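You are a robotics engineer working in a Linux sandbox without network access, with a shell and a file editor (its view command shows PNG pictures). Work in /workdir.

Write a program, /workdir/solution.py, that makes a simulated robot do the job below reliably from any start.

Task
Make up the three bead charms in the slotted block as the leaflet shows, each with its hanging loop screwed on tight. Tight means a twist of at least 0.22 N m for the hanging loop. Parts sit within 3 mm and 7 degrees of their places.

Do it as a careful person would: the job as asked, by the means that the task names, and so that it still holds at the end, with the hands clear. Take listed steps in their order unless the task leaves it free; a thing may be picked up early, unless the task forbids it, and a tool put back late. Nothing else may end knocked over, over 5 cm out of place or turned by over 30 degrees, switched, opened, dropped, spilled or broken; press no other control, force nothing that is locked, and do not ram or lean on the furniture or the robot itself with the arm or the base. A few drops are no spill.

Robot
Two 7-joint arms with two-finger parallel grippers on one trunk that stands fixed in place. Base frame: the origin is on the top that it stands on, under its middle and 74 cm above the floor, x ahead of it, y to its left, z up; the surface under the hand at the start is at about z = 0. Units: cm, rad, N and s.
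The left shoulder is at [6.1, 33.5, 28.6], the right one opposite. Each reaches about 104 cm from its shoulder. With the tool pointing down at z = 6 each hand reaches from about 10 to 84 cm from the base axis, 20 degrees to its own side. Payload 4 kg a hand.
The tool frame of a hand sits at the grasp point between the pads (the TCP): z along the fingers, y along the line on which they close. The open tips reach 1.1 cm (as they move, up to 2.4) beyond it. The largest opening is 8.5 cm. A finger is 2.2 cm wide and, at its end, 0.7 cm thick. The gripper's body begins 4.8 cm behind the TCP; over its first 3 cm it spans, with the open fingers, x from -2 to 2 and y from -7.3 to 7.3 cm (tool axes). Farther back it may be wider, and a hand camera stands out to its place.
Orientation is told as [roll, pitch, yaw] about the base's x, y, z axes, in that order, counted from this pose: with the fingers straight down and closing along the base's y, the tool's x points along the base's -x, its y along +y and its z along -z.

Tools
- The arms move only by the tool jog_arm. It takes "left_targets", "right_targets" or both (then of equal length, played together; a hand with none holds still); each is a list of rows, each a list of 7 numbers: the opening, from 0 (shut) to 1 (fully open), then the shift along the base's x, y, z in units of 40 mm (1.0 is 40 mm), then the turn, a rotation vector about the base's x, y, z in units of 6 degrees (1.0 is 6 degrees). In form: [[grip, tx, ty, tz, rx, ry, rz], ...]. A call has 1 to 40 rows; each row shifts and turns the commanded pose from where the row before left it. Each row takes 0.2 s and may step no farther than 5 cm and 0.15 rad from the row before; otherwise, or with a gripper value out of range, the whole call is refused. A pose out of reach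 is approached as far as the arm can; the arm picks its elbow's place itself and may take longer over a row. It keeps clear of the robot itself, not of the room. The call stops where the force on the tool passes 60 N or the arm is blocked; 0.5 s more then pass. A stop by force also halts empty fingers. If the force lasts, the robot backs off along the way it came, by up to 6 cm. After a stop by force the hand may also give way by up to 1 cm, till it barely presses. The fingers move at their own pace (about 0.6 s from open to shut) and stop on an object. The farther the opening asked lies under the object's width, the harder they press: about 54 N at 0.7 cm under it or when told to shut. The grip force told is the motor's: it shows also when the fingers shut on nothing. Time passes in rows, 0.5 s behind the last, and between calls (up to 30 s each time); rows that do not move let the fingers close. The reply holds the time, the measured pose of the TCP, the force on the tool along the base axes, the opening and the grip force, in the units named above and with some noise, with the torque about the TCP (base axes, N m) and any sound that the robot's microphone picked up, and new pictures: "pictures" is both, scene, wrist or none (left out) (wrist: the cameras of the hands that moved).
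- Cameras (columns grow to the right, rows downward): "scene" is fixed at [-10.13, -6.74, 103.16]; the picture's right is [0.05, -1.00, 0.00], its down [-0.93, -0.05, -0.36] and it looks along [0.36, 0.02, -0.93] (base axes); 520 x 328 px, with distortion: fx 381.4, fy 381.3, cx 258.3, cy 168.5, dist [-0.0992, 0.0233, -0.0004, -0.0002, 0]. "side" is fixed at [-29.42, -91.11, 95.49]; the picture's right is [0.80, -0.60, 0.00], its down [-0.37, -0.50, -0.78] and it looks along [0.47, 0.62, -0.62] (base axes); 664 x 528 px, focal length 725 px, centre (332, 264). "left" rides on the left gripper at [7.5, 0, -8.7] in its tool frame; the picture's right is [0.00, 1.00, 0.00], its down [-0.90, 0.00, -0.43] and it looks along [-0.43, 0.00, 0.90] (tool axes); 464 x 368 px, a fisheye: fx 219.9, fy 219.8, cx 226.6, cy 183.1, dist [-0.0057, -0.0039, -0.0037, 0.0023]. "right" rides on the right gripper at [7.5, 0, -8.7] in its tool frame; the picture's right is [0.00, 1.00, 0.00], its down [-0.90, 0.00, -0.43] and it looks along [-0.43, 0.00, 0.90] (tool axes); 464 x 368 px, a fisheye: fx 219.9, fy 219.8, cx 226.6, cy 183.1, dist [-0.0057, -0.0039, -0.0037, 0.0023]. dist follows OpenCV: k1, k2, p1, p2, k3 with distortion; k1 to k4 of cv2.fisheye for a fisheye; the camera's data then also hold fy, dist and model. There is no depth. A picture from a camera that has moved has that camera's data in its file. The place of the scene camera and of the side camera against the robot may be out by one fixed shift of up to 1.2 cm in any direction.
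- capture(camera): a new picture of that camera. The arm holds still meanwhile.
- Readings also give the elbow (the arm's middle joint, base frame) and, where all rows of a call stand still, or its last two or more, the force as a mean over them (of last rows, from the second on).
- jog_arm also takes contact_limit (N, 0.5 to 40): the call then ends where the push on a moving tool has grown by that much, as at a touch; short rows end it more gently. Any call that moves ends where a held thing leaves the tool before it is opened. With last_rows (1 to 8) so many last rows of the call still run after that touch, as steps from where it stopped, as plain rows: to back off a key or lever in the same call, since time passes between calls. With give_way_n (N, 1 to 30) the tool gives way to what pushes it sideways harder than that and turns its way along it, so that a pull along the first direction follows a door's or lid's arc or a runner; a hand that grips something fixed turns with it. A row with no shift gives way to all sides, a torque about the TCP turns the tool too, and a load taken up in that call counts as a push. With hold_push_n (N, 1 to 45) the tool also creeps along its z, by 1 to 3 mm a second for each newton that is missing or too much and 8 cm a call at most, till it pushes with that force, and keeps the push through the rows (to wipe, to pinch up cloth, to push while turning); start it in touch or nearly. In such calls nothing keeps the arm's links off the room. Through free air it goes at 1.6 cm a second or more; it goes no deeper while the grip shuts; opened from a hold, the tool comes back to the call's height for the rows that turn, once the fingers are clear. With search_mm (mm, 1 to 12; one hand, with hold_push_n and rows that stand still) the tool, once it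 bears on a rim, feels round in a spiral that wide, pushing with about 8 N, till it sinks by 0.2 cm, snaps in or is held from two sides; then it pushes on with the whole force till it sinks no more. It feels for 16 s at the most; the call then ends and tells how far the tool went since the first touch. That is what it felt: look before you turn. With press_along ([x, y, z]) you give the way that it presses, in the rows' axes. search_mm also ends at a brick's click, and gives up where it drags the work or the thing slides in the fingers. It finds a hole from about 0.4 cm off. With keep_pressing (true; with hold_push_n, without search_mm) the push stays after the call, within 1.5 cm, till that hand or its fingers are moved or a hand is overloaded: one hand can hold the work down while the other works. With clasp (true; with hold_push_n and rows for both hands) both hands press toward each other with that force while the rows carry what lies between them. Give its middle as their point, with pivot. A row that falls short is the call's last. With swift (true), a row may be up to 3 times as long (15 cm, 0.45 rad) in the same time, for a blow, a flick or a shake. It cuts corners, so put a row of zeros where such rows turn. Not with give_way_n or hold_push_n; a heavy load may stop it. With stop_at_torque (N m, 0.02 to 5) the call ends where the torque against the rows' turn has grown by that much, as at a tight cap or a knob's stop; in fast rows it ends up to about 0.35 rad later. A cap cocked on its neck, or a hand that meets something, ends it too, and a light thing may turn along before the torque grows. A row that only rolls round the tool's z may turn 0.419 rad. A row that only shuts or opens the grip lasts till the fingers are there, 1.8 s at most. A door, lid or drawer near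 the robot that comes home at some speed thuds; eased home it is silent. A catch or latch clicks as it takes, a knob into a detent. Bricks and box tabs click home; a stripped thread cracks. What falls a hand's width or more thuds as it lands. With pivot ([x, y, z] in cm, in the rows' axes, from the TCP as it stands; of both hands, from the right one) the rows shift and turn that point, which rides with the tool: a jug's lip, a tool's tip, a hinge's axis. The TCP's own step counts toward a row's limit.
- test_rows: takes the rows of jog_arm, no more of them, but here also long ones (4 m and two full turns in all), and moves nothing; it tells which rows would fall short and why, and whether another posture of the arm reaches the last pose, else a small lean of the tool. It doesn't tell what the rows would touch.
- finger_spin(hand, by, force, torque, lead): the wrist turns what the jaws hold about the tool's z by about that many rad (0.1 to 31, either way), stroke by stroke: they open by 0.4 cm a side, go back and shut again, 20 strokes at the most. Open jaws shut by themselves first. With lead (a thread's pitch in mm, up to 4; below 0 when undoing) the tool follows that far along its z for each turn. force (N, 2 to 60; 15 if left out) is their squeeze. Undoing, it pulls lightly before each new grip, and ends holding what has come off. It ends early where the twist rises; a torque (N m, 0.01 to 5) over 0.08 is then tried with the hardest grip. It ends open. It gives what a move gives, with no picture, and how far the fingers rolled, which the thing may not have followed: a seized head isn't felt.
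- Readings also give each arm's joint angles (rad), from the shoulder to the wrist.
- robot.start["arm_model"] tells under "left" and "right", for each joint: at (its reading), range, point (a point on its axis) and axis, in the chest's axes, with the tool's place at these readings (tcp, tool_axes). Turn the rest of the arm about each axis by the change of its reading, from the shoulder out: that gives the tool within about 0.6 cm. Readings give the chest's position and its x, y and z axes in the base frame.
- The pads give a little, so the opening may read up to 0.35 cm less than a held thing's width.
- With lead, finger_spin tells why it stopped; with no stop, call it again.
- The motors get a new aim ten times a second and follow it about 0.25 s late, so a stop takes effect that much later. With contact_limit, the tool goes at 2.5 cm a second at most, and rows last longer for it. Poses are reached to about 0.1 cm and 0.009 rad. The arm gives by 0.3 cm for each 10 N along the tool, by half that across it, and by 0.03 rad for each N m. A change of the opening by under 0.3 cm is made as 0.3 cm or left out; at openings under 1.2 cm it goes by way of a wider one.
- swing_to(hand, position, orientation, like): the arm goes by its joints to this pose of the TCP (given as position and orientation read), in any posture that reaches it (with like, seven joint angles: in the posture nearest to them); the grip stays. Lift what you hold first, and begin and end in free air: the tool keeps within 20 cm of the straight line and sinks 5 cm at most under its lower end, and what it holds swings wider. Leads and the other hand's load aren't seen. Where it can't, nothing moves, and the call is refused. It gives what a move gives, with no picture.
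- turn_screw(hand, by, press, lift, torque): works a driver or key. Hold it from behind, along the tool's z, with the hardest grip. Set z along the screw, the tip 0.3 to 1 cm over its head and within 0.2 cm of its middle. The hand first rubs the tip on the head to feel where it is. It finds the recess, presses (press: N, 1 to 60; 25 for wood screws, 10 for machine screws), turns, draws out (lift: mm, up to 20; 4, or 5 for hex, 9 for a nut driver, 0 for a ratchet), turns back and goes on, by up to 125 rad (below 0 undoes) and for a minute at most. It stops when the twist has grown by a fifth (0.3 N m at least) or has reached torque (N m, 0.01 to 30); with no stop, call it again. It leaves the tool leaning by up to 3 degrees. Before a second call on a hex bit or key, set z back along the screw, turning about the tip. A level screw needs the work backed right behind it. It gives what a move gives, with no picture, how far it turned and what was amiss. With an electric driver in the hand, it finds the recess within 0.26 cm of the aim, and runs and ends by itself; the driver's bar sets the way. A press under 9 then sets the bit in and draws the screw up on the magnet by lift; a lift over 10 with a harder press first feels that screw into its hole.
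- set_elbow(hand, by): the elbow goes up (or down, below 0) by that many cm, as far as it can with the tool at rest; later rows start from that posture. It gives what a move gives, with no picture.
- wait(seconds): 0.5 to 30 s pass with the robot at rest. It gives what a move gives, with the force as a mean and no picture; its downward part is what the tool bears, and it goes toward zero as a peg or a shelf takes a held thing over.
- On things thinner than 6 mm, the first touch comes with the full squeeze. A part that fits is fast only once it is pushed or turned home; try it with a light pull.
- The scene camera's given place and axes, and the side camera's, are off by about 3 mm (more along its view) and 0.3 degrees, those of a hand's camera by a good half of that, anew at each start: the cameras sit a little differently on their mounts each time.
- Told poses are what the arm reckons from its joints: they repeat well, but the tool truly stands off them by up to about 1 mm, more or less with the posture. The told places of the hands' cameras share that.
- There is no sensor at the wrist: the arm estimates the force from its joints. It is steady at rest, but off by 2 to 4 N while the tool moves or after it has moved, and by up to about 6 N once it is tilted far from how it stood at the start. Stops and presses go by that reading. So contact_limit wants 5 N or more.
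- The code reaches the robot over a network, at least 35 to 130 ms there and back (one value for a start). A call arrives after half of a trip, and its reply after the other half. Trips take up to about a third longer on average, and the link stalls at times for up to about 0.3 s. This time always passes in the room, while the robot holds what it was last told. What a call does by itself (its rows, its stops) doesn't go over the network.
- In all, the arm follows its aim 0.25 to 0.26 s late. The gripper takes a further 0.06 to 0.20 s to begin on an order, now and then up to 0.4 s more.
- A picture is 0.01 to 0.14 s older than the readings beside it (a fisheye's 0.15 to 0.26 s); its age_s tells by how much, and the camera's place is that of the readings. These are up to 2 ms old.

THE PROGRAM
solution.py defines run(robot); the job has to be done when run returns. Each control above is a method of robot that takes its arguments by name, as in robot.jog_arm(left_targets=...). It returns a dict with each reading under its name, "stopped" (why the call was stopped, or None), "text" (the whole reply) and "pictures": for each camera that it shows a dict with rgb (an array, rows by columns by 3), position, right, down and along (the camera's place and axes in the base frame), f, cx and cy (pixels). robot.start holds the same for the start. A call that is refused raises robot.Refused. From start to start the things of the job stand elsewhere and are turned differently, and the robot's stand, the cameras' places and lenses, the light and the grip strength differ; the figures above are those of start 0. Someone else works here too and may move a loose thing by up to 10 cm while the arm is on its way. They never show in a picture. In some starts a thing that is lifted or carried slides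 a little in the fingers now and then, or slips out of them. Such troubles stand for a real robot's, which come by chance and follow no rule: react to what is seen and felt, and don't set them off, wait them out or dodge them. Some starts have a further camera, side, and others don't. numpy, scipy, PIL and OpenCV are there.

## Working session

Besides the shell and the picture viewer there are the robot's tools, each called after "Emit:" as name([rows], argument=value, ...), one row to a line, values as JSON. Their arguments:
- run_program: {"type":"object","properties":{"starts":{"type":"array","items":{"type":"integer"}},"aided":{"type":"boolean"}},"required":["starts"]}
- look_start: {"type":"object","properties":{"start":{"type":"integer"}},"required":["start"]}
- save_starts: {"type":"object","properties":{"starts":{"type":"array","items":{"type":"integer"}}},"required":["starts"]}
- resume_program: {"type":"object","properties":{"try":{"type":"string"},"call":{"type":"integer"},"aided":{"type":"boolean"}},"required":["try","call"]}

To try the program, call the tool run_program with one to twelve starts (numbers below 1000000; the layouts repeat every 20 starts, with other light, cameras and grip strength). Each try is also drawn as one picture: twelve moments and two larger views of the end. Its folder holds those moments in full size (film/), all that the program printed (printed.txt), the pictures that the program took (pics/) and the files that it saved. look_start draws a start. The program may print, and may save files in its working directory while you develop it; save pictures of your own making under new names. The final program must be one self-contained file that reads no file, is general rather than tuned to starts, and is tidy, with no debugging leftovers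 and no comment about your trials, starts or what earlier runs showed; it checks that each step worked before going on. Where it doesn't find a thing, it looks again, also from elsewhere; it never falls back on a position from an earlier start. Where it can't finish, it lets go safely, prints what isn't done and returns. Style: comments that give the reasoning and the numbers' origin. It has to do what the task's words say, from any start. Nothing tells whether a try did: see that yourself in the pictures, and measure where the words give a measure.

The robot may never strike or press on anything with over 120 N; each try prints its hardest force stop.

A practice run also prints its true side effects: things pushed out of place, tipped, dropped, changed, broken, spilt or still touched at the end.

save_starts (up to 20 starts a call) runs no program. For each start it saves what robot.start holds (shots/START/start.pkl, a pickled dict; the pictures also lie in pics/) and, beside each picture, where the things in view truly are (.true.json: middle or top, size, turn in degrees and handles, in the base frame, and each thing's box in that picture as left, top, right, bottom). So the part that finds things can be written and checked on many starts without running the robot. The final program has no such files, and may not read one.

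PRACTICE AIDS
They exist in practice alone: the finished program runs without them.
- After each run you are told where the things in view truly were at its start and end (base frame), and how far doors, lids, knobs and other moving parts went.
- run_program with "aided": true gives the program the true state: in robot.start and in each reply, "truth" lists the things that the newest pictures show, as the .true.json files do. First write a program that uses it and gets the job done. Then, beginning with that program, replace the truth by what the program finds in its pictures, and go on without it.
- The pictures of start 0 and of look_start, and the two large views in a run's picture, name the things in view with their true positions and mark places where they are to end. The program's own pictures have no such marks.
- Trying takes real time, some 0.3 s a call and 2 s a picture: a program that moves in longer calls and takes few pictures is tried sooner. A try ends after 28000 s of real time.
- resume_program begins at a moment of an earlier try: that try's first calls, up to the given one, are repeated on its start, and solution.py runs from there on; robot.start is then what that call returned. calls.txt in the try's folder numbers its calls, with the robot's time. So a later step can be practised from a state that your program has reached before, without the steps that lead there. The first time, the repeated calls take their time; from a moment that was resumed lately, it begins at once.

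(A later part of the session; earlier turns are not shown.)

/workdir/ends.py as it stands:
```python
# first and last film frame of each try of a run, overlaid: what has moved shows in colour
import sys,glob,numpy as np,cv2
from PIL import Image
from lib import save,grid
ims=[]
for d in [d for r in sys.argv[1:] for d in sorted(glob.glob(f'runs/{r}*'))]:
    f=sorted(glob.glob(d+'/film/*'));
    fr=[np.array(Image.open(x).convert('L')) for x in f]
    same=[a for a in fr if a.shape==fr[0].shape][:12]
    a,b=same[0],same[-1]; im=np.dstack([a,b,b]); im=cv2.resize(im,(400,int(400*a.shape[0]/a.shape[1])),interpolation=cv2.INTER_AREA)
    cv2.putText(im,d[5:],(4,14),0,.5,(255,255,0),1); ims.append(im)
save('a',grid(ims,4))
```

Emit:
run_program(starts=[20,21,22,23,24,25,26,27,28,29,30,31], aided=false)

```text
start 20: the program ran to its end; ended at 1874 s after 989 calls; force stops 0; side effects: none; picture: runs/032_start20/film.png
truly, at the start (base frame, cm): charm bar middle [32.0, 32.3, 2.2], turned -89.0 degrees; dark wooden bead middle [26.7, -22.6, 1.2], turned 160.0 degrees; confetti bead middle [21.2, -17.8, 1.8], turned -180.0 degrees; spacer disc middle [32.2, -27.4, 1.0], turned -160.0 degrees; confetti bead middle [21.2, -32.2, 1.8], turned -140.0 degrees; charm bar middle [32.0, 26.4, 2.2], turned -89.0 degrees; dark wooden bead middle [21.2, -27.4, 1.2], turned -150.0 degrees; confetti bead middle [32.2, -22.6, 1.8], turned -130.0 degrees; spacer disc middle [26.7, -17.8, 1.0], turned -110.0 degrees; confetti bead middle [26.7, -32.2, 1.8], turned -90.0 degrees; charm bar middle [32.1, 20.6, 2.2], turned -89.0 degrees; dark wooden bead middle [32.2, -32.2, 1.2], turned -100.0 degrees; confetti bead middle [26.7, -27.4, 1.8], turned -80.0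 degrees; spacer disc middle [21.2, -22.6, 1.0], turned -60.0 degrees; confetti bead middle [32.2, -17.8, 1.8], turned -40.0 degrees; hanging loop middle [23.3, 32.1, 1.9], turned -64.0 degrees
truly, at the end (base frame, cm): charm bar middle [27.7, 7.5, 6.3], turned -93.0 degrees; dark wooden bead middle [27.7, 7.5, 4.5], turned -167.0 degrees; confetti bead middle [27.8, 7.4, 6.4], turned 158.0 degrees; spacer disc middle [27.7, -5.5, 8.1], turned 175.0 degrees; confetti bead middle [27.8, 7.4, 9.8], turned -44.0 degrees; charm bar middle [27.7, 1.0, 6.3], turned -92.0 degrees; dark wooden bead middle [27.7, 1.0, 4.5], turned -120.0 degrees; confetti bead middle [27.7, 1.0, 6.4], turned -103.0 degrees; spacer disc middle [27.7, 1.0, 8.1], turned -103.0 degrees; confetti bead middle [27.7, 1.0, 9.8], turned 20.0 degrees; charm bar middle [27.7, -5.5, 6.3], turned -93.0 degrees; dark wooden bead middle [27.6, -5.5, 4.5], turned -111.0 degrees; confetti bead middle [27.6, -5.5, 6.4], turned -56.0 degrees; spacer disc middle [27.7, 7.5, 8.1], turned -32.0 degrees; confetti bead middle [27.7, -5.6, 9.8], turned -60.0 degrees; hanging loop middle [27.7, 0.9, 12.6], turned -92.0 degrees
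sim 1874.1 real 3127 views 93 0 []

start 21: the program ran to its end; ended at 1716 s after 977 calls; force stops 0; side effects: none; picture: runs/032_start21/film.png
truly, at the start (base frame, cm): charm bar middle [34.7, 21.4, 2.2], turned -85.0 degrees; dark wooden bead middle [31.7, -32.6, 1.2], turned 160.0 degrees; confetti bead middle [26.2, -27.8, 1.8], turned -180.0 degrees; spacer disc middle [37.2, -37.4, 1.0], turned -160.0 degrees; confetti bead middle [26.2, -42.2, 1.8], turned -140.0 degrees; charm bar middle [35.2, 15.6, 2.2], turned -85.0 degrees; dark wooden bead middle [26.2, -37.4, 1.2], turned -150.0 degrees; confetti bead middle [37.2, -32.6, 1.8], turned -130.0 degrees; spacer disc middle [31.7, -27.8, 1.0], turned -110.0 degrees; confetti bead middle [31.7, -42.2, 1.8], turned -90.0 degrees; charm bar middle [35.7, 9.7, 2.2], turned -85.0 degrees; dark wooden bead middle [37.2, -42.2, 1.2], turned -100.0 degrees; confetti bead middle [31.7, -37.4, 1.8], turned -80.0 degrees; spacer disc middle [26.2, -32.6, 1.0], turned -60.0 degrees; confetti bead middle [37.2, -27.8, 1.8], turned -40.0 degrees; hanging loop middle [26.1, 20.6, 1.9], turned -60.0 degrees
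truly, at the end (base frame, cm): dark wooden bead middle [32.6, -2.5, 4.5], turned -147.0 degrees; confetti bead middle [32.7, -2.4, 6.4], turned 178.0 degrees; spacer disc middle [32.7, -15.5, 8.1], turned -77.0 degrees; confetti bead middle [32.6, -2.5, 9.8], turned -58.0 degrees; charm bar middle [32.7, -9.0, 6.3], turned -91.0 degrees; dark wooden bead middle [32.7, -9.0, 4.5], turned -106.0 degrees; confetti bead middle [32.7, -9.0, 6.4], turned -143.0 degrees; spacer disc middle [32.7, -9.0, 8.1], turned -123.0 degrees; confetti bead middle [32.7, -9.0, 9.8], turned 6.0 degrees; charm bar middle [32.7, -15.5, 6.3], turned -93.0 degrees; dark wooden bead middle [32.6, -15.4, 4.5], turned -22.0 degrees; confetti bead middle [32.7, -15.5, 6.4], turned -32.0 degrees; spacer disc middle [32.6, -2.5, 8.1], turned -11.0 degrees; confetti bead middle [32.7, -15.5, 9.8], turned -74.0 degrees; hanging loop middle [32.7, -9.1, 12.6], turned -91.0 degrees; hanging loop middle [32.7, -2.5, 12.6], turned -93.0 degrees
sim 1716.5 real 2916 views 91 0 []

start 22: the program ran to its end; ended at 1585 s after 977 calls; force stops 0; side effects: none; picture: runs/032_start22/film.png
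truly, at the start (base frame, cm): charm bar middle [39.6, 31.0, 2.2], turned -90.0 degrees; dark wooden bead middle [36.7, -22.6, 1.2], turned 160.0 degrees; confetti bead middle [31.2, -17.8, 1.8], turned -180.0 degrees; spacer disc middle [42.2, -27.4, 1.0], turned -160.0 degrees; confetti bead middle [31.2, -32.2, 1.8], turned -140.0 degrees; charm bar middle [39.6, 25.1, 2.2], turned -90.0 degrees; dark wooden bead middle [32.9, -26.3, 1.2], turned 16.0 degrees; confetti bead middle [42.2, -22.6, 1.8], turned -130.0 degrees; spacer disc middle [36.7, -17.8, 1.0], turned -110.0 degrees; confetti bead middle [36.7, -32.2, 1.8], turned -90.0 degrees; charm bar middle [39.6, 19.3, 2.2], turned -90.0 degrees; dark wooden bead middle [42.2, -32.2, 1.2], turned -100.0 degrees; confetti bead middle [36.7, -27.4, 1.8], turned -80.0 degrees; spacer disc middle [31.2, -22.6, 1.0], turned -60.0 degrees; confetti bead middle [42.2, -17.8, 1.8], turned -40.0 degrees; hanging loop middle [30.9, 30.9, 1.9], turned -65.0 degrees
truly, at the end (base frame, cm): charm bar middle [37.7, 7.5, 6.3], turned -93.0 degrees; dark wooden bead middle [37.6, 7.5, 4.5], turned -158.0 degrees; confetti bead middle [37.7, 7.6, 6.4], turned 179.0 degrees; spacer disc middle [37.7, -5.5, 8.1], turned -174.0 degrees; confetti bead middle [37.7, 7.4, 9.8], turned -151.0 degrees; charm bar middle [37.7, 1.0, 6.3], turned -93.0 degrees; dark wooden bead middle [37.7, 1.0, 4.5], turned 48.0 degrees; confetti bead middle [37.6, 1.0, 6.4], turned -32.0 degrees; spacer disc middle [37.6, 1.0, 8.1], turned -114.0 degrees; confetti bead middle [37.7, 1.0, 9.8], turned -102.0 degrees; charm bar middle [37.7, -5.5, 6.3], turned -93.0 degrees; dark wooden bead middle [37.7, -5.5, 4.5], turned -110.0 degrees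; confetti bead middle [37.7, -5.5, 6.4], turned -53.0 degrees; spacer disc middle [37.7, 7.5, 8.1], turned -31.0 degrees; confetti bead middle [37.7, -5.5, 9.8], turned -53.0 degrees; hanging loop middle [37.7, 0.9, 12.6], turned -93.0 degrees
sim 1585.0 real 2702 views 91 0 []

start 23: the program ran to its end; ended at 1666 s after 992 calls; force stops 0; side effects: none; picture: runs/032_start23/film.png
truly, at the start (base frame, cm): charm bar middle [39.4, 32.9, 2.2], turned -90.0 degrees; dark wooden bead middle [36.7, -22.6, 1.2], turned 160.0 degrees; confetti bead middle [31.2, -17.8, 1.8], turned -180.0 degrees; spacer disc middle [42.2, -27.4, 1.0], turned -160.0 degrees; confetti bead middle [30.9, -40.3, 1.3], turned 60.0 degrees; charm bar middle [39.4, 27.0, 2.2], turned -90.0 degrees; dark wooden bead middle [31.2, -27.4, 1.2], turned -150.0 degrees; confetti bead middle [42.2, -22.6, 1.8], turned -130.0 degrees; spacer disc middle [36.7, -17.8, 1.0], turned -110.0 degrees; confetti bead middle [36.7, -32.2, 1.8], turned -90.0 degrees; charm bar middle [39.4, 21.2, 2.2], turned -90.0 degrees; dark wooden bead middle [42.2, -32.2, 1.2], turned -100.0 degrees; confetti bead middle [36.7, -27.4, 1.8], turned -80.0 degrees; spacer disc middle [31.2, -22.6, 1.0], turned -60.0 degrees; confetti bead middle [42.2, -17.8, 1.8], turned -40.0 degrees; hanging loop middle [30.7, 32.8, 1.9], turned -65.0 degrees
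truly, at the end (base frame, cm): charm bar middle [37.7, 7.6, 6.3], turned -93.0 degrees; dark wooden bead middle [37.8, 7.6, 4.5], turned -168.0 degrees; confetti bead middle [37.8, 7.6, 6.4], turned 167.0 degrees; spacer disc middle [37.6, -5.5, 8.1], turned -175.0 degrees; confetti bead middle [37.8, 7.5, 9.8], turned 125.0 degrees; charm bar middle [37.7, 1.1, 6.3], turned -92.0 degrees; dark wooden bead middle [37.7, 1.0, 4.5], turned -155.0 degrees; confetti bead middle [37.7, 1.1, 6.4], turned -63.0 degrees; spacer disc middle [37.8, 1.0, 8.1], turned -142.0 degrees; confetti bead middle [37.8, 1.1, 9.8], turned -132.0 degrees; charm bar middle [37.7, -5.5, 6.3], turned -93.0 degrees; dark wooden bead middle [37.7, -5.6, 4.5], turned -113.0 degrees; confetti bead middle [37.7, -5.6, 6.4], turned -53.0 degrees; spacer disc middle [37.7, 7.6, 8.1], turned -33.0 degrees; confetti bead middle [37.6, -5.6, 9.8], turned -67.0 degrees; hanging loop middle [37.7, -5.6, 12.6], turned -93.0 degrees
sim 1665.5 real 2843 views 93 0 []

start 24: the program ran to its end; ended at 1740 s after 994 calls; force stops 0; side effects: none; picture: runs/032_start24/film.png
truly, at the start (base frame, cm): charm bar middle [29.7, 44.0, 2.2], turned -87.0 degrees; dark wooden bead middle [26.7, -12.6, 1.2], turned 160.0 degrees; confetti bead middle [21.2, -7.8, 1.8], turned -180.0 degrees; spacer disc middle [32.2, -17.4, 1.0], turned -160.0 degrees; confetti bead middle [22.3, -33.8, 1.3], turned 161.0 degrees; charm bar middle [30.1, 38.2, 2.2], turned -87.0 degrees; dark wooden bead middle [22.8, -16.7, 1.2], turned 169.0 degrees; confetti bead middle [32.2, -12.6, 1.8], turned -130.0 degrees; spacer disc middle [26.7, -7.8, 1.0], turned -110.0 degrees; confetti bead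 middle [26.7, -22.2, 1.8], turned -90.0 degrees; charm bar middle [30.4, 32.4, 2.2], turned -87.0 degrees; dark wooden bead middle [32.2, -22.2, 1.2], turned -100.0 degrees; confetti bead middle [26.7, -17.4, 1.8], turned -80.0 degrees; spacer disc middle [21.2, -12.6, 1.0], turned -60.0 degrees; confetti bead middle [32.2, -7.8, 1.8], turned -40.0 degrees; hanging loop middle [21.1, 43.5, 1.9], turned -62.0 degrees
truly, at the end (base frame, cm): charm bar middle [27.7, 11.0, 6.3], turned -93.0 degrees; dark wooden bead middle [27.7, 17.4, 4.5], turned -170.0 degrees; confetti bead middle [27.7, 17.5, 6.4], turned -172.0 degrees; spacer disc middle [27.7, 4.5, 8.1], turned -153.0 degrees; confetti bead middle [27.6, 17.5, 9.8], turned -132.0 degrees; charm bar middle [27.7, 17.5, 6.3], turned -93.0 degrees; dark wooden bead middle [27.8, 11.0, 4.5], turned 160.0 degrees; confetti bead middle [27.6, 10.9, 6.4], turned -124.0 degrees; spacer disc middle [27.6, 10.9, 8.1], turned -103.0 degrees; confetti bead middle [27.7, 10.9, 9.8], turned -113.0 degrees; charm bar middle [27.7, 4.5, 6.3], turned -93.0 degrees; dark wooden bead middle [27.7, 4.5, 4.5], turned -109.0 degrees; confetti bead middle [27.7, 4.6, 6.4], turned -63.0 degrees; spacer disc middle [27.7, 17.5, 8.1], turned -43.0 degrees; confetti bead middle [27.6, 4.6, 9.8], turned -33.0 degrees; hanging loop middle [27.7, 4.6, 12.6], turned 87.0 degrees
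sim 1740.1 real 2876 views 94 0 []

start 25: the program ran to its end; ended at 2055 s after 1099 calls; force stops 0; side effects: none; picture: runs/032_start25/film.png
truly, at the start (base frame, cm): charm bar middle [32.9, 32.8, 2.2], turned -99.0 degrees; dark wooden bead middle [27.1, -21.8, 1.2], turned 163.0 degrees; confetti bead middle [21.4, -17.2, 1.8], turned -177.0 degrees; spacer disc middle [32.8, -26.3, 1.0], turned -157.0 degrees; confetti bead middle [22.1, -31.6, 1.8], turned -137.0 degrees; charm bar middle [32.0, 27.1, 2.2], turned -99.0 degrees; dark wooden bead middle [21.0, -43.9, 0.7], turned 21.0 degrees; confetti bead middle [32.6, -21.5, 1.8], turned -127.0 degrees; spacer disc middle [26.9, -17.0, 1.0], turned -107.0 degrees; confetti bead middle [27.5, -31.3, 1.8], turned -87.0 degrees; charm bar middle [31.0, 21.3, 2.2], turned -99.0 degrees; dark wooden bead middle [33.0, -31.1, 1.2], turned -97.0 degrees; confetti bead middle [27.3, -26.6, 1.8], turned -77.0 degrees; spacer disc middle [21.6, -22.0, 1.0], turned -57.0 degrees; confetti bead middle [32.4, -16.7, 1.8], turned -37.0 degrees; hanging loop middle [24.4, 34.2, 1.9], turned -74.0 degrees
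truly, at the end (base frame, cm): charm bar middle [27.7, 7.6, 6.3], turned -93.0 degrees; dark wooden bead middle [27.7, 7.6, 4.5], turned -172.0 degrees; confetti bead middle [27.7, 7.5, 6.4], turned -170.0 degrees; spacer disc middle [27.7, 1.0, 8.1], turned -151.0 degrees; confetti bead middle [27.8, 7.5, 9.8], turned -40.0 degrees; charm bar middle [27.7, 1.0, 6.3], turned -93.0 degrees; dark wooden bead middle [27.7, -5.5, 4.5], turned 23.0 degrees; confetti bead middle [27.7, 1.0, 6.4], turned -121.0 degrees; spacer disc middle [27.8, -5.5, 8.1], turned -111.0 degrees; confetti bead middle [27.7, 1.0, 9.8], turned -96.0 degrees; charm bar middle [27.7, -5.5, 6.3], turned -93.0 degrees; dark wooden bead middle [27.7, 1.0, 4.5], turned -99.0 degrees; confetti bead middle [27.8, -5.5, 6.4], turned -51.0 degrees; spacer disc middle [27.8, 7.6, 8.1], turned -41.0 degrees; confetti bead middle [27.8, -5.6, 9.8], turned -52.0 degrees; hanging loop middle [27.7, -5.6, 12.6], turned -92.0 degrees
sim 2054.6 real 3098 views 102 2 ['1147s Setback purple2: it has to be put down upright and within reach', '1223s Setback purple2: it has to be put down upright and within reach']

start 26: the program ran to its end; ended at 1816 s after 1059 calls; force stops 0; side effects: none; picture: runs/032_start26/film.png
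truly, at the start (base frame, cm): charm bar middle [36.3, 23.7, 2.2], turned -93.0 degrees; dark wooden bead middle [31.7, -32.6, 1.2], turned 160.0 degrees; confetti bead middle [26.2, -27.8, 1.8], turned -180.0 degrees; spacer disc middle [37.2, -37.4, 1.0], turned -160.0 degrees; confetti bead middle [26.2, -42.2, 1.8], turned -140.0 degrees; charm bar middle [35.9, 17.8, 2.2], turned -93.0 degrees; dark wooden bead middle [26.2, -37.4, 1.2], turned -150.0 degrees; confetti bead middle [37.2, -32.6, 1.8], turned -130.0 degrees; spacer disc middle [31.7, -27.8, 1.0], turned -110.0 degrees; confetti bead middle [31.7, -42.2, 1.8], turned -90.0 degrees; charm bar middle [35.6, 12.0, 2.2], turned -93.0 degrees; dark wooden bead middle [37.2, -42.2, 1.2], turned -100.0 degrees; confetti bead middle [31.7, -37.4, 1.8], turned -80.0 degrees; spacer disc middle [26.2, -32.6, 1.0], turned -60.0 degrees; confetti bead middle [37.2, -27.8, 1.8], turned -40.0 degrees; hanging loop middle [27.6, 24.1, 1.9], turned -68.0 degrees
truly, at the end (base frame, cm): charm bar middle [32.7, -2.5, 6.3], turned -92.0 degrees; dark wooden bead middle [32.8, -2.5, 4.5], turned -143.0 degrees; confetti bead middle [32.7, -2.5, 6.4], turned -176.0 degrees; spacer disc middle [32.7, -15.5, 8.1], turned -71.0 degrees; confetti bead middle [32.7, -2.5, 9.8], turned -39.0 degrees; charm bar middle [32.7, -9.0, 6.3], turned -92.0 degrees; dark wooden bead middle [32.6, -9.0, 4.5], turned -107.0 degrees; confetti bead middle [32.6, -9.0, 6.4], turned -152.0 degrees; spacer disc middle [32.7, -8.9, 8.1], turned -137.0 degrees; confetti bead middle [32.7, -8.9, 9.8], turned -7.0 degrees; charm bar middle [32.7, -15.4, 6.3], turned -92.0 degrees; dark wooden bead middle [32.7, -15.5, 4.5], turned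 -18.0 degrees; confetti bead middle [32.7, -15.5, 6.4], turned -31.0 degrees; spacer disc middle [32.7, -2.5, 8.1], turned -6.0 degrees; confetti bead middle [32.7, -15.5, 9.8], turned -66.0 degrees; hanging loop middle [32.7, -15.5, 12.6], turned -92.0 degrees
sim 1815.5 real 2968 views 95 1 ['338s Astray bar3: it did not go into the slot']

start 27: the program ran to its end; ended at 1989 s after 1061 calls; force stops 0; side effects: none; picture: runs/032_start27/film.png
truly, at the start (base frame, cm): charm bar middle [30.4, 32.1, 2.2], turned -90.0 degrees; dark wooden bead middle [26.7, -22.6, 1.2], turned 160.0 degrees; confetti bead middle [21.2, -17.8, 1.8], turned -180.0 degrees; spacer disc middle [32.2, -27.4, 1.0], turned -160.0 degrees; confetti bead middle [21.2, -32.2, 1.8], turned -140.0 degrees; charm bar middle [30.5, 26.2, 2.2], turned -90.0 degrees; dark wooden bead middle [21.2, -27.4, 1.2], turned -150.0 degrees; confetti bead middle [32.2, -22.6, 1.8], turned -130.0 degrees; spacer disc middle [26.7, -17.8, 1.0], turned -110.0 degrees; confetti bead middle [26.7, -32.2, 1.8], turned -90.0 degrees; charm bar middle [30.5, 20.4, 2.2], turned -90.0 degrees; dark wooden bead middle [32.2, -32.2, 1.2], turned -100.0 degrees; confetti bead middle [26.7, -27.4, 1.8], turned -80.0 degrees; spacer disc middle [21.2, -22.6, 1.0], turned -60.0 degrees; confetti bead middle [32.2, -17.8, 1.8], turned -40.0 degrees; hanging loop middle [21.8, 32.0, 1.9], turned -65.0 degrees
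truly, at the end (base frame, cm): charm bar middle [27.7, 7.5, 6.3], turned -93.0 degrees; dark wooden bead middle [27.6, 7.5, 4.5], turned -178.0 degrees; confetti bead middle [27.7, 7.6, 6.4], turned 14.0 degrees; spacer disc middle [27.7, -5.5, 8.1], turned -163.0 degrees; confetti bead middle [27.7, 7.5, 9.8], turned -51.0 degrees; charm bar middle [27.7, 1.0, 6.3], turned -93.0 degrees; dark wooden bead middle [27.8, 1.0, 4.5], turned -124.0 degrees; confetti bead middle [27.7, 1.0, 6.4], turned -105.0 degrees; spacer disc middle [27.7, 1.0, 8.1], turned -106.0 degrees; confetti bead middle [27.7, 1.0, 9.8], turned 21.0 degrees; charm bar middle [27.7, -5.5, 6.3], turned -93.0 degrees; dark wooden bead middle [27.7, -5.5, 4.5], turned -110.0 degrees; confetti bead middle [27.7, -5.5, 6.4], turned -55.0 degrees; spacer disc middle [27.7, 7.6, 8.1], turned -52.0 degrees; confetti bead middle [27.7, -5.6, 9.8], turned -56.0 degrees; hanging loop middle [27.7, 0.9, 12.6], turned -93.0 degrees
sim 1988.6 real 3045 views 97 2 ['581s Setback pink1: the jaws did not get it', '624s Setback pink1: it has to be put down upright and within reach']

start 28: the program ran to its end; ended at 1889 s after 1033 calls; force stops 0; side effects: none; picture: runs/032_start28/film.png
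truly, at the start (base frame, cm): charm bar middle [29.7, 40.6, 2.2], turned -91.0 degrees; dark wooden bead middle [27.6, -12.5, 1.2], turned 148.0 degrees; confetti bead middle [23.2, -6.6, 1.8], turned 168.0 degrees; spacer disc middle [31.9, -18.4, 1.0], turned -172.0 degrees; confetti bead middle [20.2, -20.7, 1.8], turned -152.0 degrees; charm bar middle [29.6, 34.8, 2.2], turned -91.0 degrees; dark wooden bead middle [21.2, -26.7, 0.7], turned 131.0 degrees; confetti bead middle [33.0, -13.7, 1.8], turned -142.0 degrees; spacer disc middle [28.6, -7.8, 1.0], turned -122.0 degrees; confetti bead middle [25.5, -21.9, 1.8], turned -102.0 degrees; charm bar middle [29.5, 28.9, 2.2], turned -91.0 degrees; dark wooden bead middle [30.9, -23.0, 1.2], turned -112.0 degrees; confetti bead middle [26.6, -17.2, 1.8], turned -92.0 degrees; spacer disc middle [22.2, -11.3, 1.0], turned -72.0 degrees; confetti bead middle [34.0, -9.0, 1.8], turned -52.0 degrees; hanging loop middle [21.0, 40.7, 1.9], turned -66.0 degrees
truly, at the end (base frame, cm): dark wooden bead middle [27.8, 17.5, 4.5], turned 164.0 degrees; confetti bead middle [27.8, 17.5, 6.4], turned 167.0 degrees; spacer disc middle [27.6, 4.5, 8.1], turned -164.0 degrees; confetti bead middle [27.7, 17.5, 9.8], turned -140.0 degrees; charm bar middle [27.7, 11.0, 6.3], turned -93.0 degrees; dark wooden bead middle [27.7, 4.6, 4.5], turned 32.0 degrees; confetti bead middle [27.6, 11.0, 6.4], turned -140.0 degrees; spacer disc middle [27.6, 11.0, 8.1], turned -125.0 degrees; confetti bead middle [27.6, 11.0, 9.8], turned -81.0 degrees; charm bar middle [27.7, 4.5, 6.3], turned -93.0 degrees; dark wooden bead middle [27.6, 11.0, 4.5], turned -99.0 degrees; confetti bead middle [27.7, 4.6, 6.4], turned -114.0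 degrees; spacer disc middle [27.7, 17.5, 8.1], turned -51.0 degrees; confetti bead middle [27.6, 4.5, 9.8], turned -44.0 degrees; hanging loop middle [27.7, 11.1, 12.6], turned 87.0 degrees; hanging loop middle [27.7, 17.4, 12.6], turned -93.0 degrees
sim 1889.0 real 2954 views 98 2 ['1161s Slipped loop1: it slipped out of the fingers', '1161s stopped in row 3 (left hand): the held thing left the tool; the ']

start 29: the program ran to its end; ended at 2208 s after 1171 calls; force stops 0; side effects: none; picture: runs/032_start29/film.png
truly, at the start (base frame, cm): charm bar middle [32.5, 38.5, 2.2], turned -94.0 degrees; dark wooden bead middle [26.7, -17.6, 1.2], turned 160.0 degrees; confetti bead middle [21.2, -12.8, 1.8], turned -180.0 degrees; spacer disc middle [32.2, -22.4, 1.0], turned -160.0 degrees; confetti bead middle [21.2, -27.2, 1.8], turned -140.0 degrees; charm bar middle [32.1, 32.6, 2.2], turned -94.0 degrees; dark wooden bead middle [21.1, -35.0, 0.7], turned -166.0 degrees; confetti bead middle [32.2, -17.6, 1.8], turned -130.0 degrees; spacer disc middle [26.7, -12.8, 1.0], turned -110.0 degrees; confetti bead middle [26.7, -27.2, 1.8], turned -90.0 degrees; charm bar middle [31.6, 26.8, 2.2], turned -94.0 degrees; dark wooden bead middle [32.2, -27.2, 1.2], turned -100.0 degrees; confetti bead middle [26.7, -22.4, 1.8], turned -80.0 degrees; spacer disc middle [21.2, -17.6, 1.0], turned -60.0 degrees; confetti bead middle [32.2, -12.8, 1.8], turned -40.0 degrees; hanging loop middle [23.9, 39.1, 1.9], turned -69.0 degrees
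truly, at the end (base frame, cm): charm bar middle [27.7, 12.5, 6.3], turned -93.0 degrees; dark wooden bead middle [27.7, -0.6, 4.5], turned -32.0 degrees; confetti bead middle [27.7, 12.6, 6.4], turned 177.0 degrees; spacer disc middle [27.7, -0.5, 8.1], turned -161.0 degrees; confetti bead middle [27.7, 12.6, 9.8], turned -162.0 degrees; charm bar middle [27.7, 6.0, 6.3], turned -93.0 degrees; dark wooden bead middle [27.7, 6.0, 4.5], turned -104.0 degrees; confetti bead middle [27.7, 5.9, 6.4], turned -123.0 degrees; spacer disc middle [27.7, 5.9, 8.1], turned -103.0 degrees; confetti bead middle [27.7, 5.9, 9.8], turned 25.0 degrees; charm bar middle [27.7, -0.5, 6.3], turned -93.0 degrees; dark wooden bead middle [27.6, 12.5, 4.5], turned -89.0 degrees; confetti bead middle [27.7, -0.5, 6.4], turned -50.0 degrees; spacer disc middle [27.7, 12.6, 8.1], turned -53.0 degrees; confetti bead middle [27.7, -0.4, 9.8], turned -52.0 degrees; hanging loop middle [27.7, -0.5, 12.6], turned 87.0 degrees
sim 2208.1 real 3313 views 119 5 ['171s Setback bar1: it has slid in the fingers', '504s Slipped dark1: it slipped out of the fingers', '504s heard: thud | stopped in row 1 (right hand): the held thing left ', '507s Astray dark1: it is not on the rod', '867s Setback dark3: it has to be put down upright and within reach']

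start 30: the program ran to its end; ended at 1753 s after 972 calls; force stops 0; side effects: none; picture: runs/032_start30/film.png
truly, at the start (base frame, cm): charm bar middle [35.4, 22.1, 2.2], turned -88.0 degrees; dark wooden bead middle [31.7, -32.6, 1.2], turned 160.0 degrees; confetti bead middle [26.2, -27.8, 1.8], turned -180.0 degrees; spacer disc middle [37.2, -37.4, 1.0], turned -160.0 degrees; confetti bead middle [26.2, -42.2, 1.8], turned -140.0 degrees; charm bar middle [35.5, 16.2, 2.2], turned -88.0 degrees; dark wooden bead middle [26.2, -37.4, 1.2], turned -150.0 degrees; confetti bead middle [37.2, -32.6, 1.8], turned -130.0 degrees; spacer disc middle [31.7, -27.8, 1.0], turned -110.0 degrees; confetti bead middle [31.7, -42.2, 1.8], turned -90.0 degrees; charm bar middle [35.7, 10.4, 2.2], turned -88.0 degrees; dark wooden bead middle [37.2, -42.2, 1.2], turned -100.0 degrees; confetti bead middle [31.7, -37.4, 1.8], turned -80.0 degrees; spacer disc middle [26.2, -32.6, 1.0], turned -60.0 degrees; confetti bead middle [37.2, -27.8, 1.8], turned -40.0 degrees; hanging loop middle [26.7, 21.8, 1.9], turned -63.0 degrees
truly, at the end (base frame, cm): charm bar middle [32.7, -2.4, 6.3], turned -92.0 degrees; dark wooden bead middle [32.7, -2.4, 4.5], turned -149.0 degrees; confetti bead middle [32.8, -2.4, 6.4], turned -173.0 degrees; spacer disc middle [32.7, -15.5, 8.1], turned -71.0 degrees; confetti bead middle [32.8, -2.4, 9.8], turned -44.0 degrees; charm bar middle [32.7, -8.9, 6.3], turned -93.0 degrees; dark wooden bead middle [32.7, -8.9, 4.5], turned -97.0 degrees; confetti bead middle [32.7, -8.9, 6.4], turned -142.0 degrees; spacer disc middle [32.6, -9.0, 8.1], turned -124.0 degrees; confetti bead middle [32.6, -9.0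, 9.8], turned 3.0 degrees; charm bar middle [32.7, -15.5, 6.3], turned -93.0 degrees; dark wooden bead middle [32.8, -15.5, 4.5], turned -16.0 degrees; confetti bead middle [32.7, -15.5, 6.4], turned 5.0 degrees; spacer disc middle [32.8, -2.5, 8.1], turned -12.0 degrees; confetti bead middle [32.7, -15.5, 9.8], turned -62.0 degrees; hanging loop middle [32.7, -9.0, 12.6], turned -93.0 degrees
sim 1752.7 real 2900 views 90 0 []

start 31: the program ran to its end; ended at 1885 s after 1010 calls; force stops 0; side effects: none; picture: runs/032_start31/film.png
truly, at the start (base frame, cm): charm bar middle [30.7, 33.8, 2.2], turned -85.0 degrees; dark wooden bead middle [27.2, -23.1, 1.2], turned 160.0 degrees; confetti bead middle [21.7, -18.3, 1.8], turned -180.0 degrees; spacer disc middle [32.7, -27.8, 1.0], turned -160.0 degrees; confetti bead middle [21.7, -32.7, 1.8], turned -140.0 degrees; charm bar middle [31.3, 28.0, 2.2], turned -85.0 degrees; dark wooden bead middle [21.7, -27.9, 1.2], turned -150.0 degrees; confetti bead middle [32.7, -23.0, 1.8], turned -130.0 degrees; spacer disc middle [27.2, -18.3, 1.0], turned -110.0 degrees; confetti bead middle [27.2, -32.7, 1.8], turned -90.0 degrees; charm bar middle [31.8, 22.1, 2.2], turned -85.0 degrees; dark wooden bead middle [32.7, -32.6, 1.2], turned -100.0 degrees; confetti bead middle [27.2, -27.9, 1.8], turned -80.0 degrees; spacer disc middle [21.7, -23.1, 1.0], turned -60.0 degrees; confetti bead middle [32.7, -18.2, 1.8], turned -40.0 degrees; hanging loop middle [22.1, 32.9, 1.9], turned -60.0 degrees
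truly, at the end (base frame, cm): charm bar middle [27.7, 7.6, 6.3], turned -92.0 degrees; dark wooden bead middle [27.7, 7.5, 4.5], turned -176.0 degrees; confetti bead middle [27.6, 7.5, 6.4], turned -179.0 degrees; spacer disc middle [27.7, -5.4, 8.1], turned -164.0 degrees; confetti bead middle [27.7, 7.5, 9.8], turned -43.0 degrees; charm bar middle [27.7, 1.0, 6.3], turned -92.0 degrees; dark wooden bead middle [27.7, 1.1, 4.5], turned -122.0 degrees; confetti bead middle [27.7, 1.1, 6.4], turned -123.0 degrees; spacer disc middle [27.7, 1.1, 8.1], turned -101.0 degrees; confetti bead middle [27.7, 1.1, 9.8], turned 18.0 degrees; charm bar middle [27.7, -5.5, 6.3], turned -92.0 degrees; dark wooden bead middle [27.7, -5.4, 4.5], turned -111.0 degrees; confetti bead middle [27.6, -5.4, 6.4], turned -44.0 degrees; spacer disc middle [27.7, 7.5, 8.1], turned -12.0 degrees; confetti bead middle [27.7, -5.4, 9.8], turned -54.0 degrees; hanging loop middle [27.6, -5.6, 12.6], turned -93.0 degrees
sim 1884.5 real 2976 views 93 1 ['809s Setback spacer1: the jaws did not get it']
```

```bash
cd /workdir; cp -r src src_032; cp solution.py sol_032.py; cat rolls.py; python3 rolls.py 032 | cut -c1-220; python3 ends.py 032; ls runs/032_start20/film; cat runs/032_start*/printed.txt | grep -i "not done"
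```

```text
import sys,re,glob
for f in sorted(glob.glob(f'runs/{sys.argv[1]}*/log.txt')):
    L=open(f).read().split('===== ')
    for part in L:
        if not part.startswith('loop'): continue
        tot=0; seq=[]; shut=0; grips=[]
        for l in part.split('\n'):
            m=re.search(r'shut add_loop/screw_loop ([\d.]+)',l)
            if m: shut=float(m[1]); seq.append('|')
            m=re.search(r'roll (-?\d+) (-?[\d.]+) T(-?[\d.]+) .* o([\d.]+) (\[.*)',l)
            if m and int(m[1])<0:
                tot-=float(m[2]); y=re.findall(r"\('char', \[.*?\], (-?[\d.]+), (\d+)",m[5])
                seq.append(f"{float(m[3])*100:.0f}"+(f"+{(float(m[4])-shut)*100:.0f}" if float(m[4])-shut>.025 else ''))
        if seq: print(f.split('/')[1][9:],part[:5],f'{tot:.0f}',y and y[0],' '.join(seq[-17:]))
20 loop1 2174 [] | 5 4 9 6 6 20 10 26 23+3 27+3 30+3 36+3 34+3 20+3 36+9 52+12
20 loop2 2171 [] 7 | 14 6 7 3 19 8 18 22 17 29 26 24 32 47+3 53+9
20 loop3 2174 [] | 5 0 -1 -6 -1 13 17 31 29 29 30 35+3 32+3 29+3 50+3 56+12
21 loop1 2171 [] -2 | 1 -6 -7 5 7 15 18 23 27+6 29+6 27+6 32+6 41+6 47+6 57+9
21 loop2 2171 [] 2 | -2 -2 -3 7 7 5 3 1 3 3 10 20 21 24+6 48+9
21 loop3 2171 [] -4 | 3 9 10 16 10 7 11 15 20 28 29+6 29+6 31+6 70+6 67+9
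22 loop1 2174 [] | 22 28 16 -1 24 25 19 36+4 39+4 33+4 54+4 50+4 54+4 51+4 61+8 74+16
22 loop2 2174 [] | 20 -7 6 32 31 19 48 47 17 15 30 38 28 23+4 69+8 63+12
22 loop3 2174 [] | 15 12 29 8 21 31 39 18 36 57 40+4 29+4 24+4 22+4 75+8 66+12
23 loop1 2175 [] | 3 -2 7 16 10 6 12 9+4 1+4 10+4 27+4 26+4 37+4 36+4 36+8 35+15
23 loop2 2177 [] -5 -5 -4 1 9 12 10 10 34 32+4 29+4 19+4 12+4 25+4 26+8 30+13 44+19
23 loop3 2174 [] | -11 -14 -1 9 19 11 20 15 25 24 35 27 19+4 40+4 42+8 35+15
24 loop1 2174 [] | -7 -5 -5 -3 -2 2 6 11 11+5 27+5 28+5 31+5 35+5 34+5 46+8 45+13
24 loop2 2174 [] | -11 -18 -11 -4 6 3 9 8 10 15 25+5 22+5 24+5 26+5 39+8 47+13
24 loop3 2174 [] | 3 3 1 10 -6 4 10 16 14 16 17 21 27 46+5 51+8 50+18
25 loop1 2174 [] | 6 10 2 4 12 19 34 34 38 25 48 45 42 47 57+7 55+15
25 loop2 2174 [] | 0 -4 -2 2 23 26 32 24 29 34 33 33 37 53 57+7 62+15
25 loop3 2171 [] 5 | 0 -2 -6 -2 -3 8 19 11 21 27 27 16 27 43 60+11
26 loop1 2171 [] 0 | 9 1 -3 11 -10 26 13 18 16+3 40+3 39+3 21+3 41+3 55+3 65+12
26 loop2 2174 [] | 6 8 -6 16 8 -1 13 16 11 23 34 22+3 40+3 51+3 58+7 64+15
26 loop3 2174 [] | 2 -10 -12 -7 -4 5 10 24 2 13 11 18 18 33+3 64+7 56+12
27 loop1 2177 [] -2 6 9 18 6 11 15 27 34 18 53+3 50+3 44+3 41+3 49+3 55+7 55+16
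27 loop2 2174 [] | 29 9 0 -4 39 37 27 18 7 24 25 4 24 34+3 46+7 60+13
27 loop3 2174 [] | 14 21 25 2 2 20 4 28 22 40 32 47 35 58+3 49+7 96+13
28 loop1 2174 [] | 10 1 5 12 19 14 19 22 25+4 25+4 42+4 53+4 52+4 46+4 47+8 58+12
28 loop2 2174 [] | 2 5 1 8 15 14 14 20 39 34 39 29 22 37+4 40+8 53+16
28 loop3 2174 [] | 14 6 11 19 21 10 8 15 32 38+4 41+4 38+4 25+4 27+4 40+8 51+12
29 loop1 2174 [] | 23 19 35 40 46 34 31 42 61 38+4 60+4 53+4 55+4 64+4 93+8 91+12
29 loop2 2174 [] | 21 29 25 29 12 39 42 36 33 29 42 48+4 48+4 53+4 59+8 79+12
29 loop3 2174 [] | 28 37 33 28 25 37 35 35 40 53 44 43 29 46+4 66+4 85+12
30 loop1 2177 [] -20 -13 -20 -23 0 0 5 13 12+4 6+4 10+4 14+4 11+4 10+4 23+4 26+8 24+15
30 loop2 2174 [] | -24 -2 -16 -18 -12 -12 -3 -12 -10 0 1 6 3 11+4 32+8 41+13
30 loop3 2175 [] | -25 -26 -18 -15 -7 -9 1 -10 0 -6 6+4 9+4 -1+4 9+4 29+8 20+13
31 loop1 2174 [] | -5 -10 1 -8 7 13 11 14 20+3 33+3 37+3 20+3 47+3 27+3 41+7 49+15
31 loop2 2174 [] | -11 2 -7 2 4 -5 14 9 10 9+3 23+3 12+3 26+3 31+3 41+7 47+15
31 loop3 2174 [] | 5 -7 7 5 8 11 -1 17 15 33 19 20 19 25+3 46+7 57+12
00_0s.png
01_58s.png
02_110s.png
03_183s.png
04_296s.png
05_468s.png
06_646s.png
07_845s.png
08_1043s.png
09_1287s.png
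10_1585s.png
11_1874s.png
```

View /workdir/v/a.png

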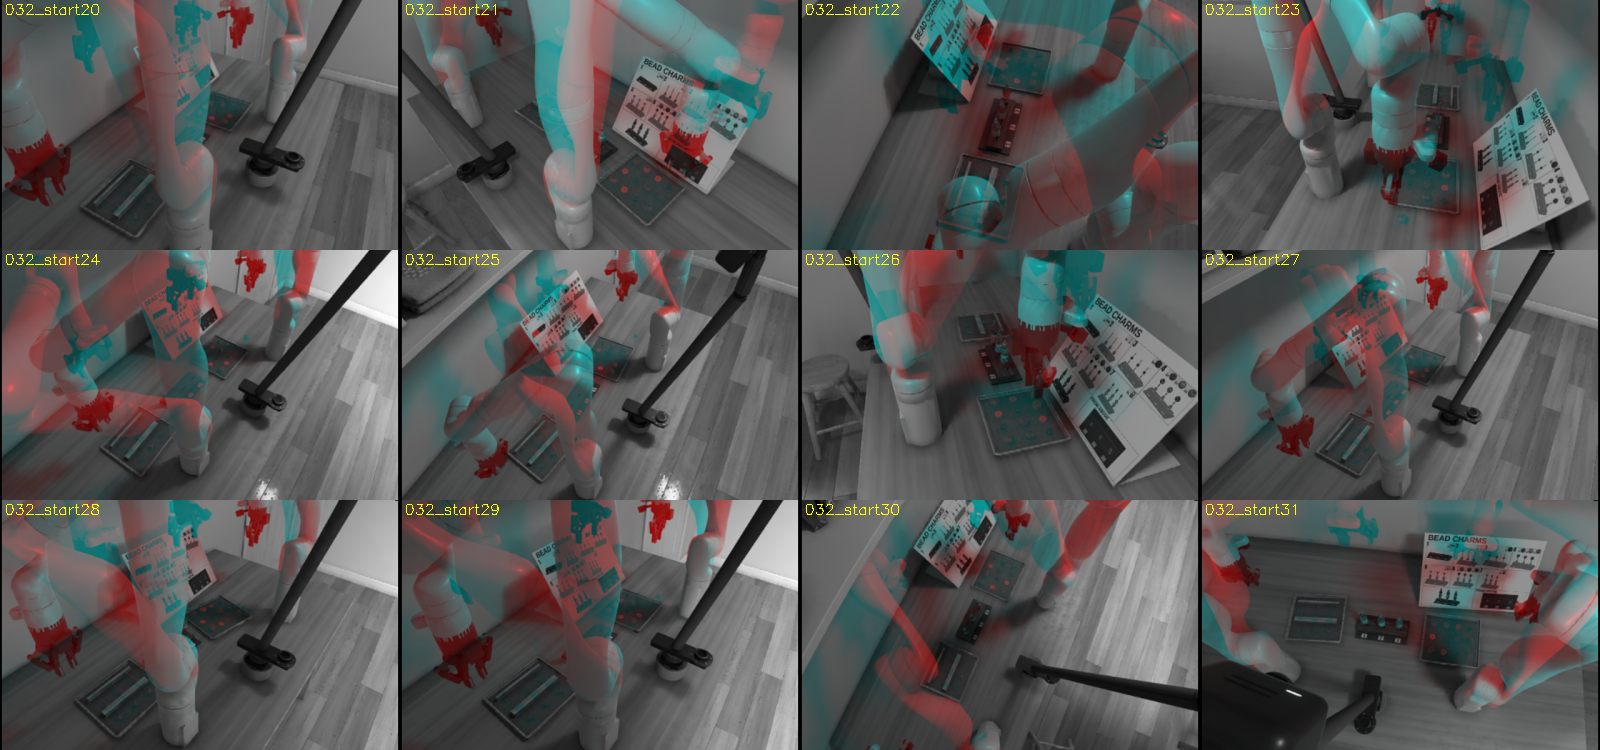

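View /workdir/runs/032_start29/film.png

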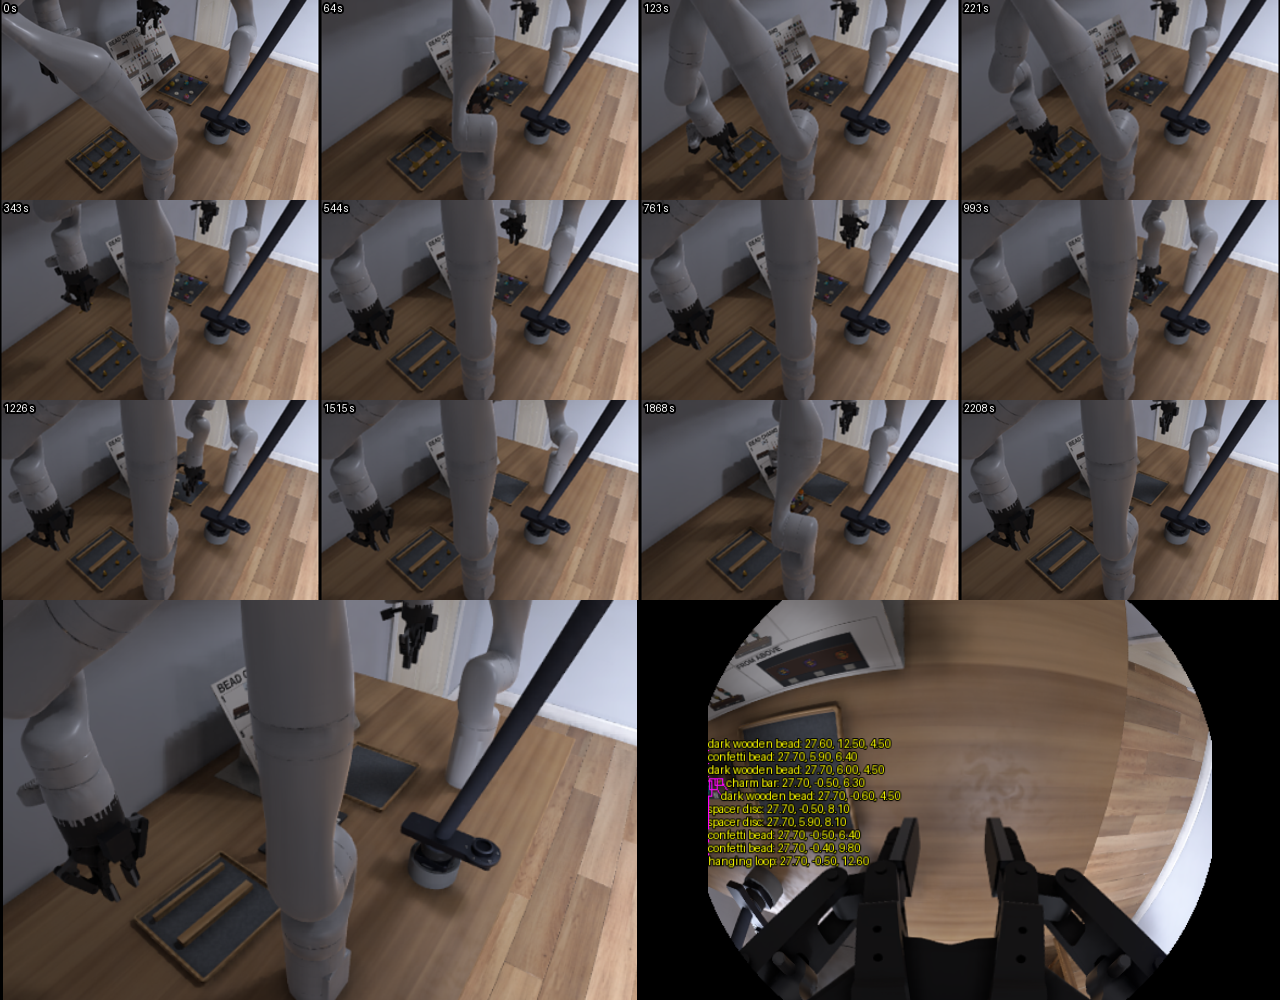

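```bash
cd /workdir; for s in 25 26 27 28 29 31; do echo "--- $s"; grep -E '!!!|SWEPT|REFUSED|leant|FOLLOW|LEAN|DRAWN' runs/032_start$s/log.txt | cut -c1-150; done; echo; grep -hE 'REFUSED|leant|DRAWN|LEAN|swung' runs/032_start*/log.txt | cut -c1-120 | sed -E 's/^\[[^]]*\]//' | awk '{print $1,$2}' | sort | uniq -c
```

```text
--- 25
[148s v12]    DRAWN IN [33.46 32.74 23.52]
[148s v12]    DRAWN IN [26.49  7.59 23.5 ]
[1147s v70] !!! Setback thread_bead/fetch it has to be put down upright and within reach
[1223s v74] !!! Setback thread_bead/fetch it has to be put down upright and within reach
[1227s v74]    DRAWN IN [15.24  4.25 20.07]
[1227s v74]    DRAWN IN [ 47.89 -55.04  20.  ]
[1280s v77]    DRAWN IN [ 48.65 -59.28  20.01]
[1280s v77]    DRAWN IN [ 54.97 -62.86  20.  ]
[1309s v77]    DRAWN IN [ 54.88 -62.86  20.01]
[1309s v77]    DRAWN IN [26.47 -1.04 20.  ]
--- 26
[338s v22] !!! Astray stand_bar it did not go into the slot
[374s v23] FOLLOW 5 [-0.07  0.03  0.01] 0.92 0.96
[696s v43] LEAN [0.24 0.   0.  ]
[887s v55] LEAN [0.2 0.  0. ]
[1063s v67] LEAN [0.2 0.  0. ]
--- 27
[581s v38] !!! Setback thread_bead/fetch/lift the jaws did not get it
[624s v41] !!! Setback thread_bead/fetch it has to be put down upright and within reach
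[628s v41]    DRAWN IN [ 27.82 -23.3   19.98]
[628s v41]    DRAWN IN [ 47.62 -55.04  20.  ]
[675s v44]    DRAWN IN [ 48.37 -59.21  20.01]
[675s v44]    DRAWN IN [ 55.01 -63.11  20.  ]
[704s v44]    DRAWN IN [ 55.05 -63.05  20.04]
[704s v44]    DRAWN IN [26.42  5.31 20.  ]
--- 28
[117s v13]    DRAWN IN [29.11 11.3  20.12]
[117s v13]    DRAWN IN [ 30. -46.  22.]
[546s v39] LEAN [-0.16 -0.   -0.  ]
[1161s v79] !!! Slipped lift/rise/send it slipped out of the fingers
--- 29
[171s v14] !!! Setback stand_bar/check_hold it has slid in the fingers
[279s v19] LEAN [0.24 0.   0.  ]
[334s v22]    DRAWN IN [32.75 32.7  23.47]
[334s v22]    DRAWN IN [26.62  6.1  23.5 ]
[504s v32] !!! Slipped settle/go/send it slipped out of the fingers
[507s v33] !!! Astray thread_bead it is not on the rod
[508s v33]    DRAWN IN [26.39 10.35 20.01]
[508s v33]    DRAWN IN [ 30. -46.  22.]
[524s v34] FOLLOW 4 [-0.11  0.1  -0.  ] 1.35 1.46
[867s v59] !!! Setback thread_bead/fetch it has to be put down upright and within reach
--- 31
[809s v50] !!! Setback thread_bead/fetch/lift the jaws did not get it

     22 DRAWN IN
      4 LEAN [
      3 LEAN [-0.16
      2 LEAN [0.2
      2 LEAN [0.24
    105 swung l
     94 swung r
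```

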